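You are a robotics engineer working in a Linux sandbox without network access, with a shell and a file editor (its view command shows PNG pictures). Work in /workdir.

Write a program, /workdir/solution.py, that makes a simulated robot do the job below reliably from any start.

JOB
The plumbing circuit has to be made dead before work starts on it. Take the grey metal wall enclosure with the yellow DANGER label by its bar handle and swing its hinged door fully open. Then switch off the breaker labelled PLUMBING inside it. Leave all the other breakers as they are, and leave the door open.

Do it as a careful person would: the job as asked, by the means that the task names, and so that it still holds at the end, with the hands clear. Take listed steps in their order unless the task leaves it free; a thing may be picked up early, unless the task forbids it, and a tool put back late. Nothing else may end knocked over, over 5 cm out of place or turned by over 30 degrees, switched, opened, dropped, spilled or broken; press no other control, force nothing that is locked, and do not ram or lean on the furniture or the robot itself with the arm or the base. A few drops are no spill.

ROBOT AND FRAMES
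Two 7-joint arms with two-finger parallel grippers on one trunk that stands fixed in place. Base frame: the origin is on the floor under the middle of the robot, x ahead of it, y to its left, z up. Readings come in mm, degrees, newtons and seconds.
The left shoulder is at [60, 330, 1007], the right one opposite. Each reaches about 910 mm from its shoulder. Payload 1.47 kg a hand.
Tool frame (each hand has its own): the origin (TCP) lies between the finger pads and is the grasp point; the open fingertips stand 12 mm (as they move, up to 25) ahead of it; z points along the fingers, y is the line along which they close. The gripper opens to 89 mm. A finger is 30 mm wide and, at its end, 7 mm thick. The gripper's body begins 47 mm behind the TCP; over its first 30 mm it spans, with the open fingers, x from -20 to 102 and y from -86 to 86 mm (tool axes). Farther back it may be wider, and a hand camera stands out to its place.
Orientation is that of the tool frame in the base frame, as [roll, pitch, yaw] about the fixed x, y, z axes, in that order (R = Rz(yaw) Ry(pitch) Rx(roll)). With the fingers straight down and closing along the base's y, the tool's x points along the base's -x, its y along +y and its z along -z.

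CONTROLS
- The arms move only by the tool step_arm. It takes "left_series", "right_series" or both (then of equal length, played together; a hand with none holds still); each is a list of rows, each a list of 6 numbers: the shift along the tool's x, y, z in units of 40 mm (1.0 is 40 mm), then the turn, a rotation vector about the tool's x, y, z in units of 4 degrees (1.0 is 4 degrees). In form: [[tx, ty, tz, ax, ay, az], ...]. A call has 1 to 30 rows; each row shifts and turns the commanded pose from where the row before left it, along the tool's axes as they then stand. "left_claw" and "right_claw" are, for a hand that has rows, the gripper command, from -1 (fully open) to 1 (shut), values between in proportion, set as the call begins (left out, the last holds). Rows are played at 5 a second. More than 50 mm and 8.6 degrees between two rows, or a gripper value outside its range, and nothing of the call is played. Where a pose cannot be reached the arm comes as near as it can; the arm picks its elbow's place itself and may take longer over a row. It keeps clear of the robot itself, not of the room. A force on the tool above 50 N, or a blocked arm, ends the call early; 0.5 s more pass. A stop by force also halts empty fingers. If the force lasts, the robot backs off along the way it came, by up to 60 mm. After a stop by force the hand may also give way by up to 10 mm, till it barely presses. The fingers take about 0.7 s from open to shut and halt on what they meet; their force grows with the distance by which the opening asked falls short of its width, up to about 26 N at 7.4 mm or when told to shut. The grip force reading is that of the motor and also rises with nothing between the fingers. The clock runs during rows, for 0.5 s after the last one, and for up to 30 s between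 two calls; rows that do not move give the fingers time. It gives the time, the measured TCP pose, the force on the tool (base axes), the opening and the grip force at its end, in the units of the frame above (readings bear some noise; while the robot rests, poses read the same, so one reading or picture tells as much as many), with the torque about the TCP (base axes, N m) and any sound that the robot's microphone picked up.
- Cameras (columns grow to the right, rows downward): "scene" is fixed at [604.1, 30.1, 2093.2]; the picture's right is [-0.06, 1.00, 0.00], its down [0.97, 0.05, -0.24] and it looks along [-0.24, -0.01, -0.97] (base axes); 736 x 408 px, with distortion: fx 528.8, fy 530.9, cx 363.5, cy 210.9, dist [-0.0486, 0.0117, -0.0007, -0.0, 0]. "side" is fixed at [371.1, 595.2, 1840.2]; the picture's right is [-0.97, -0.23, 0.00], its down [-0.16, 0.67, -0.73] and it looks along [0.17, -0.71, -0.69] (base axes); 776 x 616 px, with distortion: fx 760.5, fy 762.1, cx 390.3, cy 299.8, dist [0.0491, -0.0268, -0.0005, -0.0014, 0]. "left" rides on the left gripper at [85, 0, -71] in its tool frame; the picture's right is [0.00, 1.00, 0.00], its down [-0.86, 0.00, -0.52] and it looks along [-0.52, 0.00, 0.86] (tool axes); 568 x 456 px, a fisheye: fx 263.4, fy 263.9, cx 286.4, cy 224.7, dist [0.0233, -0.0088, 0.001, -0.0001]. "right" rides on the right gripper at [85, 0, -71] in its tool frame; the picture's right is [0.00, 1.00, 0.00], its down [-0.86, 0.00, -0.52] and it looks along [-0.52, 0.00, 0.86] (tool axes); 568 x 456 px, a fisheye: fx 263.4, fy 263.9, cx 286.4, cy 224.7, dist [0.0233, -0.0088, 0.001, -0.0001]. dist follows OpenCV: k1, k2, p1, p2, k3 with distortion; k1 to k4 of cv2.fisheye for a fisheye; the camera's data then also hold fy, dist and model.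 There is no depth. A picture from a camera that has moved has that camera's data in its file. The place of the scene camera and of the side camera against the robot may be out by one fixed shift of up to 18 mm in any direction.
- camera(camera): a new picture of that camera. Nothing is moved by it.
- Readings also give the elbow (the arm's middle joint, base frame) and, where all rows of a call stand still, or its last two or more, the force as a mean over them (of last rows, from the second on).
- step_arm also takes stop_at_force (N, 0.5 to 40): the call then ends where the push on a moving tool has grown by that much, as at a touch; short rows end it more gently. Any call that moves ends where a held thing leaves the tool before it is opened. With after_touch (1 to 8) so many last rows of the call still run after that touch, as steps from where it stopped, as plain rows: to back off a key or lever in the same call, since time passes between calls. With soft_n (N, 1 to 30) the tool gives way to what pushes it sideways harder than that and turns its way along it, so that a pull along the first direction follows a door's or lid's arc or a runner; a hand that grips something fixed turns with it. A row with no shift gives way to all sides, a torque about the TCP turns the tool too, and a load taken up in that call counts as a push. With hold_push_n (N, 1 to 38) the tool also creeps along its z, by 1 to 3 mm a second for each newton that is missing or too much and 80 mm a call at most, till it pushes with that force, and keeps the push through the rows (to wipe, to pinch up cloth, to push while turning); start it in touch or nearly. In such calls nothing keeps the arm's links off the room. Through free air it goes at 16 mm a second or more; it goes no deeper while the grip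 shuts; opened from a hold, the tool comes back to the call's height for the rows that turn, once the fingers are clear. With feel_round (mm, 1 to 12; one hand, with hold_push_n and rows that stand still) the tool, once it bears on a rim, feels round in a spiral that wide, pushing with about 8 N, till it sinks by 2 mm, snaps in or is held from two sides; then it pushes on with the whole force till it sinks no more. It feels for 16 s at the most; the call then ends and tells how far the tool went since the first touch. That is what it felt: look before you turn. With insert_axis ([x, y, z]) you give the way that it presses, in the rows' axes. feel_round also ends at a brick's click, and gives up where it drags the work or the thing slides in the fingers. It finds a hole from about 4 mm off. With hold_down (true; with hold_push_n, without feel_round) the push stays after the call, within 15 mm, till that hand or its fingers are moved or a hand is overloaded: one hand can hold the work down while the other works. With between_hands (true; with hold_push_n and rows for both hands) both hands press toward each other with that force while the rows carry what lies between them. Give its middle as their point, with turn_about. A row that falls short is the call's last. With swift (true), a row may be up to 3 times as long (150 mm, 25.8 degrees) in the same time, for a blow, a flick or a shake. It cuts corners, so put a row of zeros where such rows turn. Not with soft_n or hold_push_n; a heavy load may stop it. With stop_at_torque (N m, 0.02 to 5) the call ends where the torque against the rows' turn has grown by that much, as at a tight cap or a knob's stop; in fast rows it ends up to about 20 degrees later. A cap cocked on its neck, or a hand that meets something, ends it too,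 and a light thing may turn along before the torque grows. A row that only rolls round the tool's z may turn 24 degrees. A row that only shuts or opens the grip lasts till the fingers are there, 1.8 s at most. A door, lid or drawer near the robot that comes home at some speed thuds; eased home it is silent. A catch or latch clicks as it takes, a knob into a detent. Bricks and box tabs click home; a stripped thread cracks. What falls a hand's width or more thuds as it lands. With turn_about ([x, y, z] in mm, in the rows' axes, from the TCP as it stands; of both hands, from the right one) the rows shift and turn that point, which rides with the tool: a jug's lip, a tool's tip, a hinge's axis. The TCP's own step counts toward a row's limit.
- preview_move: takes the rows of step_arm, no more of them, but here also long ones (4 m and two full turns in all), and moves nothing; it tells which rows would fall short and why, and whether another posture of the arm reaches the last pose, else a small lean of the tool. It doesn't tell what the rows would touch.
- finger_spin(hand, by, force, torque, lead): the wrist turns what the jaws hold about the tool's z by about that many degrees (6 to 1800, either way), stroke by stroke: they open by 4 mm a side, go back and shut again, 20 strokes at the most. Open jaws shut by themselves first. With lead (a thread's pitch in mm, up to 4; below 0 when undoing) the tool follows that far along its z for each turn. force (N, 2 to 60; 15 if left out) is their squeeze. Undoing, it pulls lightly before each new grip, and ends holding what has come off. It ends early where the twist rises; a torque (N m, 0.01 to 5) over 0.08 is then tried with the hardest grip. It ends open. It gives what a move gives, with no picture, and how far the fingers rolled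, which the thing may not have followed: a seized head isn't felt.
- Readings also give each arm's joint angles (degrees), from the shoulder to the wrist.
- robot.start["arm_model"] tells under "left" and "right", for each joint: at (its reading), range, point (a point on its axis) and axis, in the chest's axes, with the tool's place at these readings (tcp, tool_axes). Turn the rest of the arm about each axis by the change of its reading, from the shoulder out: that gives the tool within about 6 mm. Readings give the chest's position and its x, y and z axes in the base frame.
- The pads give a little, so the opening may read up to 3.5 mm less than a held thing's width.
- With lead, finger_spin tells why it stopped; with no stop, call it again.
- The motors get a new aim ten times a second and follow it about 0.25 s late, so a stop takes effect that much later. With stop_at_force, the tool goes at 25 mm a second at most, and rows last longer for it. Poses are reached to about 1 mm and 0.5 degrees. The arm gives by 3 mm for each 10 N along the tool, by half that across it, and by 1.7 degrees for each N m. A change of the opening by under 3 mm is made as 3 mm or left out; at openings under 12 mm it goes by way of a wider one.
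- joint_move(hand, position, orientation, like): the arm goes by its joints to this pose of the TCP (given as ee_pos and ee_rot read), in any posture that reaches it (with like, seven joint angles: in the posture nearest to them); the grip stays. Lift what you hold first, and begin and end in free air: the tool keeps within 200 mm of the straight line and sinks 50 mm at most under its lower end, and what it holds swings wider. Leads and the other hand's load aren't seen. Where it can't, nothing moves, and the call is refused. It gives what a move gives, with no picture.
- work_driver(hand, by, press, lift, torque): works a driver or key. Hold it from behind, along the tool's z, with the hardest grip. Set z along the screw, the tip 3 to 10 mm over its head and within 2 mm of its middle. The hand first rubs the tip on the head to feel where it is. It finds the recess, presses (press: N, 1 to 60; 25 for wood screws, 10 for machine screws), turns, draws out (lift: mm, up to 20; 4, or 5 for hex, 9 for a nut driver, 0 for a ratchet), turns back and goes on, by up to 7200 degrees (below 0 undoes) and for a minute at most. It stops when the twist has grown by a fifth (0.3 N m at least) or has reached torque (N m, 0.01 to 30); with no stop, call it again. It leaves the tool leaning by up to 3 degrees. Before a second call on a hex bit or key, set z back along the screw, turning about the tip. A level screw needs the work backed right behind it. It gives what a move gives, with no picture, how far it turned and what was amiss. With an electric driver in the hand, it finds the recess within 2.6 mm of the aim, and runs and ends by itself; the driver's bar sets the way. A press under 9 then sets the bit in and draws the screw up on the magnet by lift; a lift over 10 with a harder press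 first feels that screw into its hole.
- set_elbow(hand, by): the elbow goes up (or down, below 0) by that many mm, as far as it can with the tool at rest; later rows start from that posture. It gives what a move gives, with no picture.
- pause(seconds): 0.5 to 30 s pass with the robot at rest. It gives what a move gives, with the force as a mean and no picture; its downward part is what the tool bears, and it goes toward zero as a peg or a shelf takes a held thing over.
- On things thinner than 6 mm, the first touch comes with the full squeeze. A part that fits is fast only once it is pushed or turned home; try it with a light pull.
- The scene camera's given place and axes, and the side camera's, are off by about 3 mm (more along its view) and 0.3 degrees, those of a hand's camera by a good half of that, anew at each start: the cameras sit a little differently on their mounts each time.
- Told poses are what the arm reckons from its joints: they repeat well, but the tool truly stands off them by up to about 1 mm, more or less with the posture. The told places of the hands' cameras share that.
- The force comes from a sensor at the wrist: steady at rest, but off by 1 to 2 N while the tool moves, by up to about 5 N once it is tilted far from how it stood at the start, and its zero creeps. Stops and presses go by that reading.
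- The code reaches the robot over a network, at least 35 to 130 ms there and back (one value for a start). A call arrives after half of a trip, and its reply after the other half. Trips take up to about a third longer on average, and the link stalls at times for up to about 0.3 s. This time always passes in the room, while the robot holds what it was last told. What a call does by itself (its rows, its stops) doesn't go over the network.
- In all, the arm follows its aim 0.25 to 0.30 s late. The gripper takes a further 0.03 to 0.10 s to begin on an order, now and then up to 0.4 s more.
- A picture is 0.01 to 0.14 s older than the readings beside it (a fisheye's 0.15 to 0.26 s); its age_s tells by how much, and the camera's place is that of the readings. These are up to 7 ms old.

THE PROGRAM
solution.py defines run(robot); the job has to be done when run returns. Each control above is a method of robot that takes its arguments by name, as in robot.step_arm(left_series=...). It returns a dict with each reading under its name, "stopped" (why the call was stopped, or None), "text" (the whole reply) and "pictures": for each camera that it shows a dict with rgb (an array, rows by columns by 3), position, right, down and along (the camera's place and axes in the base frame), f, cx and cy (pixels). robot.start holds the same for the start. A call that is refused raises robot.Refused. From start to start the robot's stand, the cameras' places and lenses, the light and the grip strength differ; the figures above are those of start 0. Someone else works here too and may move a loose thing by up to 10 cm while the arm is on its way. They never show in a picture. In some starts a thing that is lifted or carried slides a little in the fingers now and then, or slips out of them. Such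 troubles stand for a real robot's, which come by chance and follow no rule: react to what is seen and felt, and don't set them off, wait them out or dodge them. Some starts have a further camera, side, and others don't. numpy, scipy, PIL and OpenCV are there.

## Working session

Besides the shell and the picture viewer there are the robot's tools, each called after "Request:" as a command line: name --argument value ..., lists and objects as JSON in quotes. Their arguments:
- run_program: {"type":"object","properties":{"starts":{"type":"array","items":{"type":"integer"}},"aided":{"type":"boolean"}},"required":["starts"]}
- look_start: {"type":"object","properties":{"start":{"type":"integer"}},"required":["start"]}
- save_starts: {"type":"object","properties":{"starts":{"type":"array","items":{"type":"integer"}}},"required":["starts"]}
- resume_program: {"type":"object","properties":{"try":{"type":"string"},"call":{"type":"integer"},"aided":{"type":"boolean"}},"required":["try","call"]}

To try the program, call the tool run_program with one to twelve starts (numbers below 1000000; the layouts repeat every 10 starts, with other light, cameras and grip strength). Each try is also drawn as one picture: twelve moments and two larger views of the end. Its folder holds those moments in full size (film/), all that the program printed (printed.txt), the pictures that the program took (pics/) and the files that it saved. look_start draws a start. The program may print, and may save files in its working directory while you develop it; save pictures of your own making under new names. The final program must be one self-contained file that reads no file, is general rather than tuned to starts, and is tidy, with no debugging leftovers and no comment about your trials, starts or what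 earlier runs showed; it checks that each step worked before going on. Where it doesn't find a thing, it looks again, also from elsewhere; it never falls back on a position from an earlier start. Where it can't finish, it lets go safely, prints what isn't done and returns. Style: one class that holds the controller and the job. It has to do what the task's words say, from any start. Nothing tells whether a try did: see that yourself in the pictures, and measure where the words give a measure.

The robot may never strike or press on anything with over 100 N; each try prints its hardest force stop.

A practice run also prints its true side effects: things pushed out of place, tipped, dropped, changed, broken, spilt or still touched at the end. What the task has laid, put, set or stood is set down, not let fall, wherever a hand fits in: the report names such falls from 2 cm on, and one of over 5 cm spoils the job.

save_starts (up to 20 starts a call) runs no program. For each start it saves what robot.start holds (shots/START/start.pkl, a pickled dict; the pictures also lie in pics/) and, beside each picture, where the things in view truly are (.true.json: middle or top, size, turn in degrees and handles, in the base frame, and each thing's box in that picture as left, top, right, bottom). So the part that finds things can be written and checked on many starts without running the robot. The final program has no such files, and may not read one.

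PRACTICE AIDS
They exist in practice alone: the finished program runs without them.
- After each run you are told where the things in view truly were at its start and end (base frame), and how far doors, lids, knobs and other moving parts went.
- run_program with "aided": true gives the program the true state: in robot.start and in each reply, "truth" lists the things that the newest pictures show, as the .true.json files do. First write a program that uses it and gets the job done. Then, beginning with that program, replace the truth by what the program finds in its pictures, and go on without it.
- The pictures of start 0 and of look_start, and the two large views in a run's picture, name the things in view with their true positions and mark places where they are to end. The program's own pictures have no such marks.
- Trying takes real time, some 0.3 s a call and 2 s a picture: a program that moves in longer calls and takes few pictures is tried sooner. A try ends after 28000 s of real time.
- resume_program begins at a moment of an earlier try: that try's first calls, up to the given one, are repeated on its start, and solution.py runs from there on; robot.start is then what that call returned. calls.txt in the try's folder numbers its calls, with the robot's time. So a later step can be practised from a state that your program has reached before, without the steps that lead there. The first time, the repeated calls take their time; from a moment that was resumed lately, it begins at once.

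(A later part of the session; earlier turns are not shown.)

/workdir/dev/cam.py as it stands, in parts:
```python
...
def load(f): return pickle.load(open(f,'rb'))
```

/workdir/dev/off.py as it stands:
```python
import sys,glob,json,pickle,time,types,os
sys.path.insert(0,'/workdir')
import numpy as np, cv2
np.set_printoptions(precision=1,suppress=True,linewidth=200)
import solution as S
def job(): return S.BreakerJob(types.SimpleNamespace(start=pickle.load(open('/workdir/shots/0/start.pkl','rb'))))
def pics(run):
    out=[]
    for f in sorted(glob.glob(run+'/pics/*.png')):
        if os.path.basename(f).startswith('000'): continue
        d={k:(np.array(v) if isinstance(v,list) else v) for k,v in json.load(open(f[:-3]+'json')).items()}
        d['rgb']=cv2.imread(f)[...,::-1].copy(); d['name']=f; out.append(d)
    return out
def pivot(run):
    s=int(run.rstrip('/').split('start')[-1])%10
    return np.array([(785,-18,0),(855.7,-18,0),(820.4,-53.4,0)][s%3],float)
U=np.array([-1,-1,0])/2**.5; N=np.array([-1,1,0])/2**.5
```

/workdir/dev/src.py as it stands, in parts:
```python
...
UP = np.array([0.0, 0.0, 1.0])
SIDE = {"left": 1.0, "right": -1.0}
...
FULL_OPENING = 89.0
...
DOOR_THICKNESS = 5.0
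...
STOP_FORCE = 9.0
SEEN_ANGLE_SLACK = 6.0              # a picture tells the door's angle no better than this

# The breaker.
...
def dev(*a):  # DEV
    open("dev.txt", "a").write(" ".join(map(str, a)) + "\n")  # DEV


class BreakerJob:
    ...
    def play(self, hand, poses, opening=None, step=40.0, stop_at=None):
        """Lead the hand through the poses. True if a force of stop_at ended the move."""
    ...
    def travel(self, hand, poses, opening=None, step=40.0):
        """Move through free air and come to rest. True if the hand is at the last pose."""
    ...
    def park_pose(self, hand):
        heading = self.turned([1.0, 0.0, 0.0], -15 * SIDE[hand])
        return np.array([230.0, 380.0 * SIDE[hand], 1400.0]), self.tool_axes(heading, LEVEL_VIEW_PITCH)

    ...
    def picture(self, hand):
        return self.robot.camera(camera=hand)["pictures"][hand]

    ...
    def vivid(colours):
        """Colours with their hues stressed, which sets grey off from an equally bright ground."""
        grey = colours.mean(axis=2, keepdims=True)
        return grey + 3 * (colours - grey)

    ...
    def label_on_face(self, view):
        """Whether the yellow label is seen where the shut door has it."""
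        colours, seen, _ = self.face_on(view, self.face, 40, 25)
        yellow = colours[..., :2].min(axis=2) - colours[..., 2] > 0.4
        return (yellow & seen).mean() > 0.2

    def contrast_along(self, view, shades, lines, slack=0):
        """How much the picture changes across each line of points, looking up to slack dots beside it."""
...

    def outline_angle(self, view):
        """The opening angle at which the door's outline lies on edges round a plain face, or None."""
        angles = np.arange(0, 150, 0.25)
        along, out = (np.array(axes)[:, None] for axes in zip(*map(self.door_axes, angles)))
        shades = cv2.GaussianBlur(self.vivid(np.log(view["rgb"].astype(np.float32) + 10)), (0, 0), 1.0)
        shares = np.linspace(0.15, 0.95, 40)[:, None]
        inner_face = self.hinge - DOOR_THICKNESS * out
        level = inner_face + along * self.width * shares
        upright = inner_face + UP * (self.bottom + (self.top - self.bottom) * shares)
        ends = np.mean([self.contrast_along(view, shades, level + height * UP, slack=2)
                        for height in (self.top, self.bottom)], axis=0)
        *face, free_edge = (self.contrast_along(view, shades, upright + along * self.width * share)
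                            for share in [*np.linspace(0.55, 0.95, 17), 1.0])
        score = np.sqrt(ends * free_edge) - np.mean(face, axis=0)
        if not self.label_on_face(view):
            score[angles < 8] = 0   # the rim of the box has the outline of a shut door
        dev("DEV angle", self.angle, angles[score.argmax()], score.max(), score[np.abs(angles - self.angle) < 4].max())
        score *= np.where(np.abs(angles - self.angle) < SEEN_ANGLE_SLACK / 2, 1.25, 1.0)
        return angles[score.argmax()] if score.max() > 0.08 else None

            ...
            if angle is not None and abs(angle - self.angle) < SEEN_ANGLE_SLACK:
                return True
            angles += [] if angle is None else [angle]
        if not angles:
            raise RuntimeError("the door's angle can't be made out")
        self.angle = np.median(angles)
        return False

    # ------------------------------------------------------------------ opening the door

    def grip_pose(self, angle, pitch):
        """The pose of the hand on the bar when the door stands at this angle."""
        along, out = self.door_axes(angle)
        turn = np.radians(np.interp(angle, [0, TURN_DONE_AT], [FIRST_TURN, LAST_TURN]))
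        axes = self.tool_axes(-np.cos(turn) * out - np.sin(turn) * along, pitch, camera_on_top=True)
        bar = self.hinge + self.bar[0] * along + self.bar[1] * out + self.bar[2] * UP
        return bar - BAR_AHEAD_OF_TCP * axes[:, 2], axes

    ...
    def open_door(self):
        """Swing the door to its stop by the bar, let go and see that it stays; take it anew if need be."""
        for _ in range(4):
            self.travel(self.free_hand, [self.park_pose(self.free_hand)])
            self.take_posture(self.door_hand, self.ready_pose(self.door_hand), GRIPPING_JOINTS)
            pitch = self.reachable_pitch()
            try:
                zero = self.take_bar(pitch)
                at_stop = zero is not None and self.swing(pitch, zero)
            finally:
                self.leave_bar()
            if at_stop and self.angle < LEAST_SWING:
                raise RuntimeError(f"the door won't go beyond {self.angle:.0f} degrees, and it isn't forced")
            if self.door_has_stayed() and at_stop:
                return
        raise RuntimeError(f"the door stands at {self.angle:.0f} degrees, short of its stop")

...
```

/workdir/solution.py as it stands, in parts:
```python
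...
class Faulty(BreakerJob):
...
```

```bash
cd /workdir && cp dev/src.py solution.py && cat > dev/twoview.py <<'E'
import sys; sys.path.insert(0,'dev')
from off import *
from scipy import ndimage
S.dev=lambda *a:None
def parts(j,view):
    angles=np.arange(0,150,0.25)
    along,out=(np.array(a)[:,None] for a in zip(*map(j.door_axes,angles)))
    shades=cv2.GaussianBlur(j.vivid(np.log(view["rgb"].astype(np.float32)+10)),(0,0),1.0)
    shares=np.linspace(0.15,0.95,40)[:,None]
    inner=j.hinge-5*out
    level=inner+along*j.width*shares
    upright=inner+S.UP*(j.bottom+(j.top-j.bottom)*shares)
    ends=np.mean([j.contrast_along(view,shades,level+h*S.UP,slack=2) for h in (j.top,j.bottom)],axis=0)
    *face,free=(j.contrast_along(view,shades,upright+along*j.width*s) for s in [*np.linspace(.55,.95,17),1.0])
    return angles,ends,free,np.mean(face,axis=0)
for run in sorted(glob.glob('runs/016*')):
    st,data=pickle.load(open(run+'/views.pkl','rb'))
    j=job(); j.__dict__.update(st)
    print(run)
    for goal,r,l in data:
        a,e,f,fa=parts(j,r); sr=np.sqrt(e*f)-fa
        a,e2,f2,fa2=parts(j,l); sl=np.sqrt(e2*f2)-fa2
        if not j.label_on_face(r): sr[a<8]=0
        comb=np.maximum(ndimage.maximum_filter1d(sr,17),0)*f2
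        comb2=sr+sl
        print(goal,'right %.2f (%.2f)'%(a[sr.argmax()],sr.max()),'left %.2f (%.2f)'%(a[sl.argmax()],sl.max()),'prod %.2f'%a[comb.argmax()],'sum %.2f'%a[comb2.argmax()], 'prod0 %.2f'%a[(np.maximum(sr,0)*f2).argmax()])
E
python3 dev/twoview.py
```

```text
runs/016_start1
15 right 15.75 (0.12) left 13.25 (0.15) prod 17.25 sum 15.75 prod0 15.75
30 right 29.75 (0.22) left 31.00 (0.15) prod 31.00 sum 30.75 prod0 31.00
45 right 45.25 (0.23) left 45.25 (0.12) prod 45.25 sum 45.25 prod0 45.25
60 right 58.75 (0.22) left 60.25 (0.12) prod 60.25 sum 60.00 prod0 60.00
70 right 67.50 (0.23) left 69.75 (0.15) prod 70.50 sum 69.75 prod0 69.75
80 right 75.50 (0.22) left 80.50 (0.16) prod 80.50 sum 80.50 prod0 80.50
88 right 91.25 (0.18) left 88.25 (0.16) prod 88.25 sum 89.00 prod0 88.25
96 right 97.50 (0.15) left 96.00 (0.17) prod 95.75 sum 97.00 prod0 97.00
103 right 103.25 (0.19) left 103.50 (0.17) prod 102.00 sum 103.25 prod0 103.25
109 right 106.25 (0.18) left 108.25 (0.17) prod 106.50 sum 107.25 prod0 106.50
runs/016_start123456
15 right 19.50 (0.10) left 14.50 (0.14) prod 17.00 sum 19.00 prod0 19.00
30 right 29.75 (0.20) left 31.25 (0.14) prod 31.75 sum 29.75 prod0 30.75
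45 right 44.25 (0.16) left 45.50 (0.14) prod 45.50 sum 45.75 prod0 45.75
60 right 59.50 (0.16) left 60.25 (0.12) prod 60.25 sum 60.25 prod0 60.25
70 right 68.25 (0.16) left 70.00 (0.11) prod 70.00 sum 70.00 prod0 70.00
80 right 82.50 (0.16) left 80.25 (0.15) prod 80.25 sum 80.25 prod0 80.25
88 right 89.50 (0.16) left 87.50 (0.16) prod 87.50 sum 87.75 prod0 87.75
96 right 98.25 (0.17) left 94.75 (0.16) prod 94.75 sum 95.25 prod0 95.25
103 right 104.00 (0.16) left 101.50 (0.14) prod 100.75 sum 101.75 prod0 100.75
109 right 109.50 (0.17) left 0.00 (0.10) prod 105.50 sum 109.50 prod0 104.25
runs/016_start5
15 right 15.50 (0.16) left 16.00 (0.15) prod 17.50 sum 15.50 prod0 15.50
30 right 29.50 (0.23) left 29.50 (0.15) prod 29.50 sum 29.50 prod0 29.50
45 right 44.00 (0.23) left 45.00 (0.13) prod 44.75 sum 44.75 prod0 44.75
60 right 58.75 (0.21) left 60.25 (0.12) prod 60.00 sum 60.00 prod0 59.75
70 right 67.75 (0.21) left 0.00 (0.10) prod 70.75 sum 70.25 prod0 69.00
80 right 81.75 (0.19) left 80.75 (0.16) prod 80.75 sum 80.75 prod0 80.75
88 right 92.25 (0.17) left 89.50 (0.17) prod 89.50 sum 89.50 prod0 89.50
96 right 98.25 (0.17) left 97.00 (0.17) prod 97.00 sum 97.25 prod0 97.25
103 right 104.75 (0.19) left 104.75 (0.17) prod 103.75 sum 104.75 prod0 104.75
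109 right 107.25 (0.16) left 109.50 (0.17) prod 109.00 sum 108.75 prod0 109.00
```

```bash
cd /workdir && cp dev/src.py dev/src_before_twoview.py && python3 - <<'E'
s=open('dev/src.py').read()
a=s.index('    def outline_angle(self, view):')
b=s.index('    # ------------------------------------------------------------------ opening the door')
new='''    def outline_scores(self, view, angles):
        """How well the door's outline at each of these angles lies on edges round a plain face."""
        along, out = (np.array(axes)[:, None] for axes in zip(*map(self.door_axes, angles)))
        shades = cv2.GaussianBlur(self.vivid(np.log(view["rgb"].astype(np.float32) + 10)), (0, 0), 1.0)
        shares = np.linspace(0.15, 0.95, 40)[:, None]
        inner_face = self.hinge - DOOR_THICKNESS * out
        level = inner_face + along * self.width * shares
        upright = inner_face + UP * (self.bottom + (self.top - self.bottom) * shares)
        ends = np.mean([self.contrast_along(view, shades, level + height * UP, slack=2)
                        for height in (self.top, self.bottom)], axis=0)
        *face, free_edge = (self.contrast_along(view, shades, upright + along * self.width * share)
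                            for share in [*np.linspace(0.55, 0.95, 17), 1.0])
        return np.sqrt(ends * free_edge) - np.mean(face, axis=0)

    def seen_angle(self):
        """The door's angle as both hands see it from beside the trunk.

        The free hand looks again from elsewhere if the door doesn't seem to stand where it was left.
        """
        hand, angles = self.free_hand, np.arange(0, 150, 0.25)
        place, axes = self.park_pose(hand)
        door_side, free_side = self.outline_scores(self.picture(self.door_hand), angles), []
        for inward in (0, 80, 160):
            self.travel(hand, [(place - [0, inward * SIDE[hand], 0], axes)], FULL_OPENING)
            view = self.picture(hand)
            free_side.append(self.outline_scores(view, angles))
            score = (door_side + np.mean(free_side, axis=0)) / 2
            if not self.label_on_face(view):
                score[angles < 8] = 0   # the rim of the box has the outline of a shut door
            angle = angles[score.argmax()]
            dev("DEV angle", self.angle, angle, score.max(), score[np.abs(angles - angle) > 10].max())
            if score.max() > LEAST_OUTLINE_SCORE and abs(angle - self.angle) < SEEN_ANGLE_SLACK:
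                break
        if score.max() <= LEAST_OUTLINE_SCORE:
            raise RuntimeError("the door's angle can't be made out")
        return angle

    def door_has_stayed(self, trust_eyes=False):
        """Whether the door is seen where it was left. If not, or with trust_eyes, the seen angle is noted."""
        angle = self.seen_angle()
        stayed = abs(angle - self.angle) < SEEN_ANGLE_SLACK
        if trust_eyes or not stayed:
            self.angle = angle
        return stayed

'''
s=s[:a]+new+s[b:]
s=s.replace("            if self.door_has_stayed() and at_stop:","            if self.door_has_stayed(trust_eyes=zero is None) and at_stop:")
s=s.replace("SEEN_ANGLE_SLACK = 6.0              # a picture tells the door's angle no better than this\n","SEEN_ANGLE_SLACK = 5.0              # pictures tell the door's angle no better than this\nLEAST_OUTLINE_SCORE = 0.05\n")
open('dev/src.py','w').write(s)
E
cat >> dev/twoview.py <<'E'
print()
for run in sorted(glob.glob('runs/016*')):
    st,data=pickle.load(open(run+'/views.pkl','rb'))
    j=job(); j.__dict__.update(st)
    for goal,r,l in data:
        a,e,f,fa=parts(j,r); sr=np.sqrt(e*f)-fa
        a,e2,f2,fa2=parts(j,l); sl=np.sqrt(e2*f2)-fa2
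        s=(sr+sl)/2
        if not j.label_on_face(r): s[a<8]=0
        b=a[s.argmax()]
        print(goal,b,'%.3f'%s.max(),'runner-up %.3f'%s[np.abs(a-b)>5].max(),a[np.where(np.abs(a-b)>5,s,-1).argmax()])
E
python3 dev/twoview.py | tail -30; ls runs/015_start1; cat runs/015_start1/printed.txt | head; ls runs/015_start1/*.py 2>/dev/null
```

```text
15 15.75 0.134 runner-up 0.044 21.0
30 30.75 0.176 runner-up 0.044 25.5
45 45.25 0.171 runner-up 0.047 58.75
60 60.0 0.155 runner-up 0.045 77.0
70 69.75 0.188 runner-up 0.056 95.75
80 80.5 0.184 runner-up 0.118 75.25
88 89.0 0.166 runner-up 0.085 94.25
96 97.0 0.157 runner-up 0.065 91.75
103 103.25 0.181 runner-up 0.065 98.0
109 107.25 0.173 runner-up 0.093 112.5
15 19.0 0.087 runner-up 0.084 12.0
30 29.75 0.166 runner-up 0.025 22.25
45 45.75 0.135 runner-up 0.033 40.5
60 60.25 0.139 runner-up 0.032 95.25
70 70.0 0.132 runner-up 0.052 64.75
80 80.25 0.152 runner-up 0.073 85.5
88 87.75 0.148 runner-up 0.065 93.0
96 95.25 0.147 runner-up 0.077 100.5
103 101.75 0.136 runner-up 0.070 107.0
109 109.5 0.124 runner-up 0.096 104.25
15 15.5 0.152 runner-up 0.052 24.5
30 29.5 0.188 runner-up 0.028 39.75
45 44.75 0.177 runner-up 0.057 53.75
60 60.0 0.160 runner-up 0.042 65.25
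70 70.25 0.120 runner-up 0.071 65.0
80 80.75 0.175 runner-up 0.089 75.5
88 89.5 0.165 runner-up 0.083 94.75
96 97.25 0.168 runner-up 0.056 92.0
103 104.75 0.180 runner-up 0.081 99.5
109 108.75 0.165 runner-up 0.068 114.0
calls.txt
dev.txt
film
film.png
pics
printed.txt
solution.py
Done: the door stands fully open and the PLUMBING breaker is off.
runs/015_start1/solution.py
```

```bash
cd /workdir && python3 - <<'E'
s=open('dev/src.py').read()
s=s.replace("""            angle = angles[score.argmax()]
            dev(""","""            score *= np.where(np.abs(angles - self.angle) < SEEN_ANGLE_SLACK / 2, 1.2, 1.0)
            angle = angles[score.argmax()]
            dev(""")
s=s.replace("SEEN_ANGLE_SLACK = 5.0 ","SEEN_ANGLE_SLACK = 6.0 ")
open('dev/src.py','w').write(s)
E
sed -n '/^class Faulty/,$p' runs/015_start1/solution.py
```

```text
class Faulty(BreakerJob):
    done = False
    def find_label(self):
        r = super().find_label()
        if self.state["left_joint angles"][6] > 100:
            self.take_posture("left", self.aim["left"], LOOKING_JOINTS)
        return r
    def holds_bar(self):
        if 800 < self.hinge[0] < 840 and self.angle > 65:
            raise RuntimeError("injected")
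        return super().holds_bar()
    def leave_bar(self):
        if not self.done and self.angle > 100:
            self.done, a = True, self.angle
            back = 25 if self.hinge[0] < 800 else 60
            self.play("left", [self.grip_pose(x, 30.0) for x in np.arange(a - 2.5, a - back, -2.5)], stop_at=12.0)
            self.angle = a - back + 2.5
            super().leave_bar()
            self.angle = a
            return
        super().leave_bar()

def run(robot):
    Faulty(robot).run()
```

```bash
cd /workdir && python3 - <<'E'
s=open('dev/src.py').read()
s=s[:s.index('def run(robot):\n    BreakerJob')]
s+='''class Faulty(BreakerJob):
    done = False
    def leave_bar(self):
        if not self.done and self.angle > 100:
            self.done, a = True, self.angle
            back = 25 if self.hinge[0] < 800 else (14 if self.hinge[0] < 840 else 35)
            self.play("left", [self.grip_pose(x, 30.0) for x in np.arange(a - 2.5, a - back, -2.5)], stop_at=12.0)
            self.angle = np.arange(a - 2.5, a - back, -2.5)[-1]
            dev("DEV pushed back to", self.angle)
            super().leave_bar()
            self.angle = a
            return
        super().leave_bar()

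def run(robot):
    Faulty(robot).run()
'''
open('solution.py','w').write(s)
E
python3 -c "import solution"
```

```text
(no output)
```

Request:
run_program --starts '[123456,1,12]'

```text
start 123456: the program ran to its end; ended at 182 s after 115 calls; force stops 0; side effects: none; picture: runs/017_start123456/film.png
truly, at the start (base frame, mm): breaker panel door middle [649.0, -157.0, 1180.0], turned to 0.0 degrees (shut 0.0, open 110.0); kitchen light switch middle [490.0, -447.0, 1205.0], turned to 50.0 degrees (shut 0.0, open 50.0)
truly, at the end (base frame, mm): breaker panel door middle [701.0, 157.0, 1180.0], turned to 110.0 degrees (shut 0.0, open 110.0); plumbing breaker middle [641.0, -198.0, 1180.0], turned to -0.0 degrees (shut 0.0, open 50.0); kitchen light switch middle [490.0, -447.0, 1205.0], turned to 50.0 degrees (shut 0.0, open 50.0)
truly, parts that move: breaker panel door turns from 0 (shut) to 110 (open) degrees: 0 at the start, 0 to 110 on the way, 110 at the end; kitchen light switch turns from 0 (shut) to 50 (open) degrees: 50 at the start, 50 to 50 on the way, 50 at the end; fixings cabinet first row far right drawer slides from 0 (shut) to 110 (open) mm: 0 at the start, 0 to 0 on the way, 0 at the end; fixings cabinet second row far right drawer slides from 0 (shut) to 110 (open) mm: 0 at the start, 0 to 0 on the way, 0 at the end; plumbing breaker turns from 0 (shut) to 50 (open) degrees: 50 at the start, -0 to 50 on the way, -0 at the end; bench breaker turns from 0 (shut) to 50 (open) degrees: 50 at the start, 50 to 50 on the way, 50 at the end; main breaker turns from 0 (shut) to 50 (open) degrees: 50 at the start, 50 to 50 on the way, 50 at the end; lights breaker turns from 0 (shut) to 50 (open) degrees: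 50 at the start, 50 to 50 on the way, 50 at the end
Done: the door stands fully open and the PLUMBING breaker is off.

start 1: the program ran to its end; ended at 189 s after 115 calls; force stops 0; side effects: none; picture: runs/017_start1/film.png
truly, at the start (base frame, mm): breaker panel door middle [720.0, -157.0, 1180.0], turned to 0.0 degrees (shut 0.0, open 110.0); kitchen light switch middle [561.0, -448.0, 1205.0], turned to 50.0 degrees (shut 0.0, open 50.0)
truly, at the end (base frame, mm): breaker panel door middle [770.0, 156.0, 1180.0], turned to 109.6 degrees (shut 0.0, open 110.0); plumbing breaker middle [711.0, -198.0, 1180.0], turned to -0.0 degrees (shut 0.0, open 50.0); kitchen light switch middle [561.0, -448.0, 1205.0], turned to 50.0 degrees (shut 0.0, open 50.0)
truly, parts that move: breaker panel door turns from 0 (shut) to 110 (open) degrees: 0 at the start, 0 to 110 on the way, 109.6 at the end; kitchen light switch turns from 0 (shut) to 50 (open) degrees: 50 at the start, 50 to 50 on the way, 50 at the end; fixings cabinet first row far right drawer slides from 0 (shut) to 110 (open) mm: 0 at the start, 0 to 0 on the way, 0 at the end; fixings cabinet second row far right drawer slides from 0 (shut) to 110 (open) mm: 0 at the start, 0 to 0 on the way, 0 at the end; lights breaker turns from 0 (shut) to 50 (open) degrees: 50 at the start, 50 to 50 on the way, 50 at the end; bench breaker turns from 0 (shut) to 50 (open) degrees: 50 at the start, 50 to 50 on the way, 50 at the end; range breaker turns from 0 (shut) to 50 (open) degrees: -0 at the start, -0 to -0 on the way, -0 at the end; main breaker turns from 0 (shut) to 50 (open) degrees: 50 at the start, 50 to 50 on the way, 50 at the end
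Done: the door stands fully open and the PLUMBING breaker is off.

start 12: the program ran to its end; ended at 167 s after 113 calls; force stops 0; side effects: none; picture: runs/017_start12/film.png
truly, at the start (base frame, mm): breaker panel door middle [684.0, -192.0, 1180.0], turned to 0.0 degrees (shut 0.0, open 110.0); kitchen light switch middle [526.0, -483.0, 1205.0], turned to 50.0 degrees (shut 0.0, open 50.0)
truly, at the end (base frame, mm): breaker panel door middle [735.0, 121.0, 1180.0], turned to 109.6 degrees (shut 0.0, open 110.0); plumbing breaker middle [676.0, -233.0, 1180.0], turned to -0.0 degrees (shut 0.0, open 50.0); kitchen light switch middle [526.0, -483.0, 1205.0], turned to 50.0 degrees (shut 0.0, open 50.0)
truly, parts that move: breaker panel door turns from 0 (shut) to 110 (open) degrees: 0 at the start, 0 to 110 on the way, 109.6 at the end; kitchen light switch turns from 0 (shut) to 50 (open) degrees: 50 at the start, 50 to 50 on the way, 50 at the end; fixings cabinet first row far right drawer slides from 0 (shut) to 110 (open) mm: 0 at the start, 0 to 0 on the way, 0 at the end; fixings cabinet second row far right drawer slides from 0 (shut) to 110 (open) mm: 0 at the start, 0 to 0 on the way, 0 at the end; bench breaker turns from 0 (shut) to 50 (open) degrees: 50 at the start, 50 to 50 on the way, 50 at the end; lights breaker turns from 0 (shut) to 50 (open) degrees: 50 at the start, 50 to 50 on the way, 50 at the end; main breaker turns from 0 (shut) to 50 (open) degrees: 50 at the start, 50 to 50 on the way, 50 at the end; utility breaker turns from 0 (shut) to 50 (open) degrees: 50 at the start, 50 to 50 on the way, 50 at the end
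Done: the door stands fully open and the PLUMBING breaker is off.
```

```bash
cd /workdir && for r in runs/017*; do echo $r; grep -E "angle|pushed|short|grip|REFUSED" $r/dev.txt; done
```

```text
runs/017_start1
DEV grip 0.17298489125398672 [ 351.78041844   30.65555912 1181.65981626] 10.1
DEV pushed back to 77.5
DEV angle 110.0 77.25 0.1858893503862822 0.07931397242952706
DEV angle 110.0 77.25 0.1799272336671208 0.07077748263685796
DEV angle 110.0 77.25 0.17909957848328334 0.05398121423137379
DEV grip 0.5509019805395853 [ 351.45833237   30.65555912 1181.31481626] 10.1
DEV angle 109.95000000000002 109.0 0.20795919087966688 0.057195006521772146
DEV angle 109.95000000000002 109.25 0.20342553196983426 0.058691731129262105
runs/017_start12
DEV grip 1.911240686469927 [ 349.75397787   30.38492732 1179.77804616] 10.0
DEV pushed back to 97.70000000000002
DEV angle 110.20000000000002 98.0 0.15734253741055 0.05301326900405342
DEV angle 110.20000000000002 98.0 0.15620796188111735 0.0550364607762711
DEV angle 110.20000000000002 98.0 0.14541196917592017 0.04418673354343723
DEV grip 0.31172997559744525 [ 349.87900208   30.38492732 1179.77804616] 10.0
DEV angle 110.2 109.25 0.20582920168543456 0.05845223695943744
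DEV angle 110.2 109.25 0.20630430529424007 0.05392240211490419
runs/017_start123456
DEV grip 1.276672637464365 [ 352.31260685   30.76416165 1181.91388942] 10.0
DEV pushed back to 87.69999999999999
DEV angle 110.19999999999999 87.75 0.15551383719492878 0.028619684553320684
DEV angle 110.19999999999999 87.75 0.16191059080364104 0.05104965342915931
DEV angle 110.19999999999999 87.75 0.1594499435240968 0.05266012861625487
DEV grip 0.1135918303927183 [ 350.62118299   30.76416165 1181.91388942] 10.0
DEV angle 110.25 110.0 0.16898992814794025 0.053612538654830386
DEV angle 110.25 110.5 0.16604807344956551 0.05297775099906907
```

```bash
cd /workdir && cp dev/src.py solution.py && python3 -c "import solution"
```

```text
(no output)
```

Request:
run_program --starts '[2100,3211,4322,5433,6544,7655,8766,9877,10988,12099,13201,14312]'

```text
start 2100: the program ran to its end; ended at 129 s after 84 calls; force stops 0; side effects: none; picture: runs/018_start2100/film.png
truly, at the start (base frame, mm): breaker panel door middle [649.0, -157.0, 1180.0], turned to 0.0 degrees (shut 0.0, open 110.0); kitchen light switch middle [490.0, -447.0, 1205.0], turned to 50.0 degrees (shut 0.0, open 50.0)
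truly, at the end (base frame, mm): breaker panel door middle [701.0, 157.0, 1180.0], turned to 110.0 degrees (shut 0.0, open 110.0); plumbing breaker middle [641.0, -198.0, 1180.0], turned to -0.0 degrees (shut 0.0, open 50.0); kitchen light switch middle [490.0, -447.0, 1205.0], turned to 50.0 degrees (shut 0.0, open 50.0)
truly, parts that move: breaker panel door turns from 0 (shut) to 110 (open) degrees: 0 at the start, 0 to 110 on the way, 110 at the end; kitchen light switch turns from 0 (shut) to 50 (open) degrees: 50 at the start, 50 to 50 on the way, 50 at the end; fixings cabinet first row far right drawer slides from 0 (shut) to 110 (open) mm: 0 at the start, 0 to 0 on the way, 0 at the end; fixings cabinet second row far right drawer slides from 0 (shut) to 110 (open) mm: 0 at the start, 0 to 0 on the way, 0 at the end; bench breaker turns from 0 (shut) to 50 (open) degrees: 50 at the start, 50 to 50 on the way, 50 at the end; lights breaker turns from 0 (shut) to 50 (open) degrees: 50 at the start, 50 to 50 on the way, 50 at the end; main breaker turns from 0 (shut) to 50 (open) degrees: 50 at the start, 50 to 50 on the way, 50 at the end; utility breaker turns from 0 (shut) to 50 (open) degrees: 50 at the start, 50 to 50 on the way, 50 at the end
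Done: the door stands fully open and the PLUMBING breaker is off.

start 3211: the program ran to its end; ended at 137 s after 83 calls; force stops 0; side effects: none; picture: runs/018_start3211/film.png
truly, at the start (base frame, mm): breaker panel door middle [720.0, -157.0, 1180.0], turned to 0.0 degrees (shut 0.0, open 110.0); kitchen light switch middle [561.0, -448.0, 1205.0], turned to 50.0 degrees (shut 0.0, open 50.0)
truly, at the end (base frame, mm): breaker panel door middle [771.0, 157.0, 1180.0], turned to 109.8 degrees (shut 0.0, open 110.0); plumbing breaker middle [711.0, -198.0, 1180.0], turned to -0.0 degrees (shut 0.0, open 50.0); kitchen light switch middle [561.0, -448.0, 1205.0], turned to 50.0 degrees (shut 0.0, open 50.0)
truly, parts that move: breaker panel door turns from 0 (shut) to 110 (open) degrees: 0 at the start, 0 to 110 on the way, 109.8 at the end; kitchen light switch turns from 0 (shut) to 50 (open) degrees: 50 at the start, 50 to 50 on the way, 50 at the end; main breaker turns from 0 (shut) to 50 (open) degrees: 50 at the start, 50 to 50 on the way, 50 at the end; fixings cabinet first row far right drawer slides from 0 (shut) to 110 (open) mm: 0 at the start, 0 to 0 on the way, 0 at the end; fixings cabinet second row far right drawer slides from 0 (shut) to 110 (open) mm: 0 at the start, 0 to 0 on the way, 0 at the end; fixings cabinet third row far right drawer slides from 0 (shut) to 110 (open) mm: 0 at the start, 0 to 0 on the way, 0 at the end; electrics cabinet first row far right drawer slides from 0 (shut) to 110 (open) mm: 0 at the start, 0 to 0 on the way, 0 at the end; fixings cabinet fourth row far right drawer slides from 0 (shut) to 110 (open) mm: 0 at the start, 0 to 0 on the way, 0 at the end
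Done: the door stands fully open and the PLUMBING breaker is off.

start 4322: the program ran to its end; ended at 136 s after 87 calls; force stops 0; side effects: none; picture: runs/018_start4322/film.png
truly, at the start (base frame, mm): breaker panel door middle [684.0, -193.0, 1180.0], turned to 0.0 degrees (shut 0.0, open 110.0); kitchen light switch middle [525.0, -483.0, 1205.0], turned to 50.0 degrees (shut 0.0, open 50.0)
truly, at the end (base frame, mm): breaker panel door middle [736.0, 122.0, 1180.0], turned to 110.0 degrees (shut 0.0, open 110.0); plumbing breaker middle [676.0, -233.0, 1180.0], turned to -0.0 degrees (shut 0.0, open 50.0); kitchen light switch middle [525.0, -483.0, 1205.0], turned to 50.0 degrees (shut 0.0, open 50.0)
truly, parts that move: breaker panel door turns from 0 (shut) to 110 (open) degrees: 0 at the start, 0 to 110 on the way, 110 at the end; kitchen light switch turns from 0 (shut) to 50 (open) degrees: 50 at the start, 50 to 50 on the way, 50 at the end; fixings cabinet first row far right drawer slides from 0 (shut) to 110 (open) mm: 0 at the start, 0 to 0 on the way, 0 at the end; fixings cabinet second row far right drawer slides from 0 (shut) to 110 (open) mm: 0 at the start, 0 to 0 on the way, 0 at the end; bench breaker turns from 0 (shut) to 50 (open) degrees: 50 at the start, 50 to 50 on the way, 50 at the end; lights breaker turns from 0 (shut) to 50 (open) degrees: 50 at the start, 50 to 50 on the way, 50 at the end; main breaker turns from 0 (shut) to 50 (open) degrees: 50 at the start, 50 to 50 on the way, 50 at the end; utility breaker turns from 0 (shut) to 50 (open) degrees: 50 at the start, 50 to 50 on the way, 50 at the end
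Done: the door stands fully open and the PLUMBING breaker is off.

start 5433: the program ran to its end; ended at 133 s after 86 calls; force stops 0; side effects: none; picture: runs/018_start5433/film.png
truly, at the start (base frame, mm): breaker panel door middle [649.0, -157.0, 1180.0], turned to 0.0 degrees (shut 0.0, open 110.0); kitchen light switch middle [490.0, -448.0, 1205.0], turned to 50.0 degrees (shut 0.0, open 50.0)
truly, at the end (base frame, mm): breaker panel door middle [701.0, 157.0, 1180.0], turned to 110.0 degrees (shut 0.0, open 110.0); plumbing breaker middle [641.0, -198.0, 1180.0], turned to -0.0 degrees (shut 0.0, open 50.0); kitchen light switch middle [490.0, -448.0, 1205.0], turned to 50.0 degrees (shut 0.0, open 50.0)
truly, parts that move: breaker panel door turns from 0 (shut) to 110 (open) degrees: 0 at the start, 0 to 110 on the way, 110 at the end; kitchen light switch turns from 0 (shut) to 50 (open) degrees: 50 at the start, 50 to 50 on the way, 50 at the end; fixings cabinet first row far right drawer slides from 0 (shut) to 110 (open) mm: 0 at the start, 0 to 0 on the way, 0 at the end; fixings cabinet second row far right drawer slides from 0 (shut) to 110 (open) mm: 0 at the start, 0 to 0 on the way, 0 at the end; plumbing breaker turns from 0 (shut) to 50 (open) degrees: 50 at the start, -0 to 50 on the way, -0 at the end; bench breaker turns from 0 (shut) to 50 (open) degrees: 50 at the start, 50 to 50 on the way, 50 at the end; lights breaker turns from 0 (shut) to 50 (open) degrees: 50 at the start, 50 to 50 on the way, 50 at the end; main breaker turns from 0 (shut) to 50 (open) degrees: 50 at the start, 50 to 50 on the way, 50 at the end
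Done: the door stands fully open and the PLUMBING breaker is off.

start 6544: the program ran to its end; ended at 132 s after 83 calls; force stops 0; side effects: none; picture: runs/018_start6544/film.png
truly, at the start (base frame, mm): breaker panel door middle [720.0, -157.0, 1180.0], turned to 0.0 degrees (shut 0.0, open 110.0); kitchen light switch middle [561.0, -447.0, 1205.0], turned to 50.0 degrees (shut 0.0, open 50.0)
truly, at the end (base frame, mm): breaker panel door middle [771.0, 157.0, 1180.0], turned to 109.7 degrees (shut 0.0, open 110.0); plumbing breaker middle [712.0, -198.0, 1180.0], turned to -0.0 degrees (shut 0.0, open 50.0); kitchen light switch middle [561.0, -447.0, 1205.0], turned to 50.0 degrees (shut 0.0, open 50.0)
truly, parts that move: breaker panel door turns from 0 (shut) to 110 (open) degrees: 0 at the start, 0 to 110 on the way, 109.7 at the end; kitchen light switch turns from 0 (shut) to 50 (open) degrees: 50 at the start, 50 to 50 on the way, 50 at the end; fixings cabinet first row far right drawer slides from 0 (shut) to 110 (open) mm: 0 at the start, 0 to 0 on the way, 0 at the end; fixings cabinet second row far right drawer slides from 0 (shut) to 110 (open) mm: 0 at the start, 0 to 0 on the way, 0 at the end; bench breaker turns from 0 (shut) to 50 (open) degrees: 50 at the start, 50 to 50 on the way, 50 at the end; lights breaker turns from 0 (shut) to 50 (open) degrees: 50 at the start, 50 to 50 on the way, 50 at the end; shop breaker turns from 0 (shut) to 50 (open) degrees: 50 at the start, 50 to 50 on the way, 50 at the end; main breaker turns from 0 (shut) to 50 (open) degrees: 50 at the start, 50 to 50 on the way, 50 at the end
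Done: the door stands fully open and the PLUMBING breaker is off.

start 7655: the program ran to its end; ended at 137 s after 84 calls; force stops 0; side effects: none; picture: runs/018_start7655/film.png
truly, at the start (base frame, mm): breaker panel door middle [684.0, -193.0, 1180.0], turned to 0.0 degrees (shut 0.0, open 110.0); plumbing breaker middle [676.0, -233.0, 1190.0], turned to 50.0 degrees (shut 0.0, open 50.0); bench breaker middle [676.0, -233.0, 1275.0], turned to 50.0 degrees (shut 0.0, open 50.0); main breaker middle [704.0, -209.0, 1375.0], turned to 50.0 degrees (shut 0.0, open 50.0); kitchen light switch middle [525.0, -483.0, 1205.0], turned to 50.0 degrees (shut 0.0, open 50.0)
truly, at the end (base frame, mm): breaker panel door middle [736.0, 122.0, 1180.0], turned to 110.0 degrees (shut 0.0, open 110.0); plumbing breaker middle [676.0, -233.0, 1180.0], turned to -0.0 degrees (shut 0.0, open 50.0); kitchen light switch middle [525.0, -483.0, 1205.0], turned to 50.0 degrees (shut 0.0, open 50.0)
truly, parts that move: breaker panel door turns from 0 (shut) to 110 (open) degrees: 0 at the start, 0 to 110 on the way, 110 at the end; plumbing breaker turns from 0 (shut) to 50 (open) degrees: 50 at the start, -0 to 50 on the way, -0 at the end; bench breaker turns from 0 (shut) to 50 (open) degrees: 50 at the start, 50 to 50 on the way, 50 at the end; main breaker turns from 0 (shut) to 50 (open) degrees: 50 at the start, 50 to 50 on the way, 50 at the end; kitchen light switch turns from 0 (shut) to 50 (open) degrees: 50 at the start, 50 to 50 on the way, 50 at the end; lights breaker turns from 0 (shut) to 50 (open) degrees: 50 at the start, 50 to 50 on the way, 50 at the end; shop breaker turns from 0 (shut) to 50 (open) degrees: 50 at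 the start, 50 to 50 on the way, 50 at the end; utility breaker turns from 0 (shut) to 50 (open) degrees: 50 at the start, 50 to 50 on the way, 50 at the end
Done: the door stands fully open and the PLUMBING breaker is off.

start 8766: the program ran to its end; ended at 131 s after 84 calls; force stops 0; side effects: none; picture: runs/018_start8766/film.png
truly, at the start (base frame, mm): breaker panel door middle [649.0, -157.0, 1180.0], turned to 0.0 degrees (shut 0.0, open 110.0); kitchen light switch middle [490.0, -447.0, 1205.0], turned to 50.0 degrees (shut 0.0, open 50.0)
truly, at the end (base frame, mm): breaker panel door middle [701.0, 157.0, 1180.0], turned to 110.0 degrees (shut 0.0, open 110.0); plumbing breaker middle [641.0, -198.0, 1180.0], turned to -0.0 degrees (shut 0.0, open 50.0); kitchen light switch middle [490.0, -447.0, 1205.0], turned to 50.0 degrees (shut 0.0, open 50.0)
truly, parts that move: breaker panel door turns from 0 (shut) to 110 (open) degrees: 0 at the start, 0 to 110 on the way, 110 at the end; kitchen light switch turns from 0 (shut) to 50 (open) degrees: 50 at the start, 50 to 50 on the way, 50 at the end; fixings cabinet first row far right drawer slides from 0 (shut) to 110 (open) mm: 0 at the start, 0 to 0 on the way, 0 at the end; fixings cabinet second row far right drawer slides from 0 (shut) to 110 (open) mm: 0 at the start, 0 to 0 on the way, 0 at the end; plumbing breaker turns from 0 (shut) to 50 (open) degrees: 50 at the start, -0 to 50 on the way, -0 at the end; bench breaker turns from 0 (shut) to 50 (open) degrees: 50 at the start, 50 to 50 on the way, 50 at the end; lights breaker turns from 0 (shut) to 50 (open) degrees: 50 at the start, 50 to 50 on the way, 50 at the end; main breaker turns from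 0 (shut) to 50 (open) degrees: 50 at the start, 50 to 50 on the way, 50 at the end
Done: the door stands fully open and the PLUMBING breaker is off.

start 9877: the program ran to its end; ended at 137 s after 84 calls; force stops 0; side effects: none; picture: runs/018_start9877/film.png
truly, at the start (base frame, mm): breaker panel door middle [720.0, -157.0, 1180.0], turned to 0.0 degrees (shut 0.0, open 110.0); kitchen light switch middle [561.0, -448.0, 1205.0], turned to 50.0 degrees (shut 0.0, open 50.0)
truly, at the end (base frame, mm): breaker panel door middle [771.0, 157.0, 1180.0], turned to 109.9 degrees (shut 0.0, open 110.0); plumbing breaker middle [711.0, -198.0, 1180.0], turned to -0.0 degrees (shut 0.0, open 50.0); kitchen light switch middle [561.0, -448.0, 1205.0], turned to 50.0 degrees (shut 0.0, open 50.0)
truly, parts that move: breaker panel door turns from 0 (shut) to 110 (open) degrees: 0 at the start, 0 to 110 on the way, 109.9 at the end; kitchen light switch turns from 0 (shut) to 50 (open) degrees: 50 at the start, 50 to 50 on the way, 50 at the end; main breaker turns from 0 (shut) to 50 (open) degrees: 50 at the start, 50 to 50 on the way, 50 at the end; fixings cabinet first row far right drawer slides from 0 (shut) to 110 (open) mm: 0 at the start, 0 to 0 on the way, 0 at the end; bench breaker turns from 0 (shut) to 50 (open) degrees: 50 at the start, 50 to 50 on the way, 50 at the end; lights breaker turns from 0 (shut) to 50 (open) degrees: 50 at the start, 50 to 50 on the way, 50 at the end; spare breaker turns from 0 (shut) to 50 (open) degrees: -0 at the start, -0 to -0 on the way, -0 at the end; range breaker turns from 0 (shut) to 50 (open) degrees: -0 at the start, -0 to -0 on the way, -0 at the end
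Done: the door stands fully open and the PLUMBING breaker is off.

start 10988: the program ran to its end; ended at 134 s after 86 calls; force stops 0; side effects: none; picture: runs/018_start10988/film.png
truly, at the start (base frame, mm): breaker panel door middle [684.0, -192.0, 1180.0], turned to 0.0 degrees (shut 0.0, open 110.0); kitchen light switch middle [526.0, -483.0, 1205.0], turned to 50.0 degrees (shut 0.0, open 50.0); main breaker middle [704.0, -209.0, 1375.0], turned to 50.0 degrees (shut 0.0, open 50.0)
truly, at the end (base frame, mm): breaker panel door middle [736.0, 122.0, 1180.0], turned to 110.0 degrees (shut 0.0, open 110.0); plumbing breaker middle [676.0, -233.0, 1180.0], turned to -0.0 degrees (shut 0.0, open 50.0); kitchen light switch middle [526.0, -483.0, 1205.0], turned to 50.0 degrees (shut 0.0, open 50.0)
truly, parts that move: breaker panel door turns from 0 (shut) to 110 (open) degrees: 0 at the start, 0 to 110 on the way, 110 at the end; kitchen light switch turns from 0 (shut) to 50 (open) degrees: 50 at the start, 50 to 50 on the way, 50 at the end; main breaker turns from 0 (shut) to 50 (open) degrees: 50 at the start, 50 to 50 on the way, 50 at the end; fixings cabinet first row far right drawer slides from 0 (shut) to 110 (open) mm: 0 at the start, 0 to 0 on the way, 0 at the end; fixings cabinet second row far right drawer slides from 0 (shut) to 110 (open) mm: 0 at the start, 0 to 0 on the way, 0 at the end; bench breaker turns from 0 (shut) to 50 (open) degrees: 50 at the start, 50 to 50 on the way, 50 at the end; lights breaker turns from 0 (shut) to 50 (open) degrees: 50 at the start, 50 to 50 on the way, 50 at the end; utility breaker turns from 0 (shut) to 50 (open) degrees: 50 at the start, 50 to 50 on the way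, 50 at the end
Done: the door stands fully open and the PLUMBING breaker is off.

start 12099: the program ran to its end; ended at 137 s after 87 calls; force stops 0; side effects: none; picture: runs/018_start12099/film.png
truly, at the start (base frame, mm): breaker panel door middle [649.0, -157.0, 1180.0], turned to 0.0 degrees (shut 0.0, open 110.0); kitchen light switch middle [490.0, -447.0, 1205.0], turned to 50.0 degrees (shut 0.0, open 50.0)
truly, at the end (base frame, mm): breaker panel door middle [701.0, 157.0, 1180.0], turned to 110.0 degrees (shut 0.0, open 110.0); plumbing breaker middle [641.0, -198.0, 1180.0], turned to -0.0 degrees (shut 0.0, open 50.0); kitchen light switch middle [490.0, -447.0, 1205.0], turned to 50.0 degrees (shut 0.0, open 50.0)
truly, parts that move: breaker panel door turns from 0 (shut) to 110 (open) degrees: 0 at the start, 0 to 110 on the way, 110 at the end; kitchen light switch turns from 0 (shut) to 50 (open) degrees: 50 at the start, 50 to 50 on the way, 50 at the end; fixings cabinet first row far right drawer slides from 0 (shut) to 110 (open) mm: 0 at the start, 0 to 0 on the way, 0 at the end; fixings cabinet second row far right drawer slides from 0 (shut) to 110 (open) mm: 0 at the start, 0 to 0 on the way, 0 at the end; plumbing breaker turns from 0 (shut) to 50 (open) degrees: 50 at the start, -0 to 50 on the way, -0 at the end; bench breaker turns from 0 (shut) to 50 (open) degrees: 50 at the start, 50 to 50 on the way, 50 at the end; lights breaker turns from 0 (shut) to 50 (open) degrees: 50 at the start, 50 to 50 on the way, 50 at the end; main breaker turns from 0 (shut) to 50 (open) degrees: 50 at the start, 50 to 50 on the way, 50 at the end
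Done: the door stands fully open and the PLUMBING breaker is off.

start 13201: the program ran to its end; ended at 133 s after 86 calls; force stops 0; side effects: none; picture: runs/018_start13201/film.png
truly, at the start (base frame, mm): breaker panel door middle [720.0, -157.0, 1180.0], turned to 0.0 degrees (shut 0.0, open 110.0); kitchen light switch middle [561.0, -448.0, 1205.0], turned to 50.0 degrees (shut 0.0, open 50.0)
truly, at the end (base frame, mm): breaker panel door middle [770.0, 156.0, 1180.0], turned to 109.6 degrees (shut 0.0, open 110.0); plumbing breaker middle [711.0, -198.0, 1180.0], turned to -0.0 degrees (shut 0.0, open 50.0); kitchen light switch middle [561.0, -448.0, 1205.0], turned to 50.0 degrees (shut 0.0, open 50.0)
truly, parts that move: breaker panel door turns from 0 (shut) to 110 (open) degrees: 0 at the start, 0 to 110 on the way, 109.6 at the end; kitchen light switch turns from 0 (shut) to 50 (open) degrees: 50 at the start, 50 to 50 on the way, 50 at the end; fixings cabinet first row far right drawer slides from 0 (shut) to 110 (open) mm: 0 at the start, 0 to 0 on the way, 0 at the end; fixings cabinet second row far right drawer slides from 0 (shut) to 110 (open) mm: 0 at the start, 0 to 0 on the way, 0 at the end; electrics cabinet first row far right drawer slides from 0 (shut) to 110 (open) mm: 0 at the start, 0 to 0 on the way, 0 at the end; fixings cabinet third row far right drawer slides from 0 (shut) to 110 (open) mm: 0 at the start, 0 to 0 on the way, 0 at the end; fixings cabinet fourth row far right drawer slides from 0 (shut) to 110 (open) mm: 0 at the start, 0 to 0 on the way, 0 at the end; fixings cabinet first row middle right drawer slides from 0 (shut) to 110 (open) mm: 0 at the start, 0 to 0 on the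 way, 0 at the end
Done: the door stands fully open and the PLUMBING breaker is off.

start 14312: the program ran to its end; ended at 130 s after 84 calls; force stops 0; side effects: none; picture: runs/018_start14312/film.png
truly, at the start (base frame, mm): breaker panel door middle [684.0, -192.0, 1180.0], turned to 0.0 degrees (shut 0.0, open 110.0); kitchen light switch middle [526.0, -483.0, 1205.0], turned to 50.0 degrees (shut 0.0, open 50.0)
truly, at the end (base frame, mm): breaker panel door middle [735.0, 121.0, 1180.0], turned to 109.8 degrees (shut 0.0, open 110.0); plumbing breaker middle [676.0, -233.0, 1180.0], turned to -0.0 degrees (shut 0.0, open 50.0); kitchen light switch middle [526.0, -483.0, 1205.0], turned to 50.0 degrees (shut 0.0, open 50.0)
truly, parts that move: breaker panel door turns from 0 (shut) to 110 (open) degrees: 0 at the start, 0 to 110 on the way, 109.8 at the end; kitchen light switch turns from 0 (shut) to 50 (open) degrees: 50 at the start, 50 to 50 on the way, 50 at the end; fixings cabinet first row far right drawer slides from 0 (shut) to 110 (open) mm: 0 at the start, 0 to 0 on the way, 0 at the end; fixings cabinet second row far right drawer slides from 0 (shut) to 110 (open) mm: 0 at the start, 0 to 0 on the way, 0 at the end; bench breaker turns from 0 (shut) to 50 (open) degrees: 50 at the start, 50 to 50 on the way, 50 at the end; lights breaker turns from 0 (shut) to 50 (open) degrees: 50 at the start, 50 to 50 on the way, 50 at the end; main breaker turns from 0 (shut) to 50 (open) degrees: 50 at the start, 50 to 50 on the way, 50 at the end; utility breaker turns from 0 (shut) to 50 (open) degrees: 50 at the start, 50 to 50 on the way, 50 at the end
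Done: the door stands fully open and the PLUMBING breaker is off.
```

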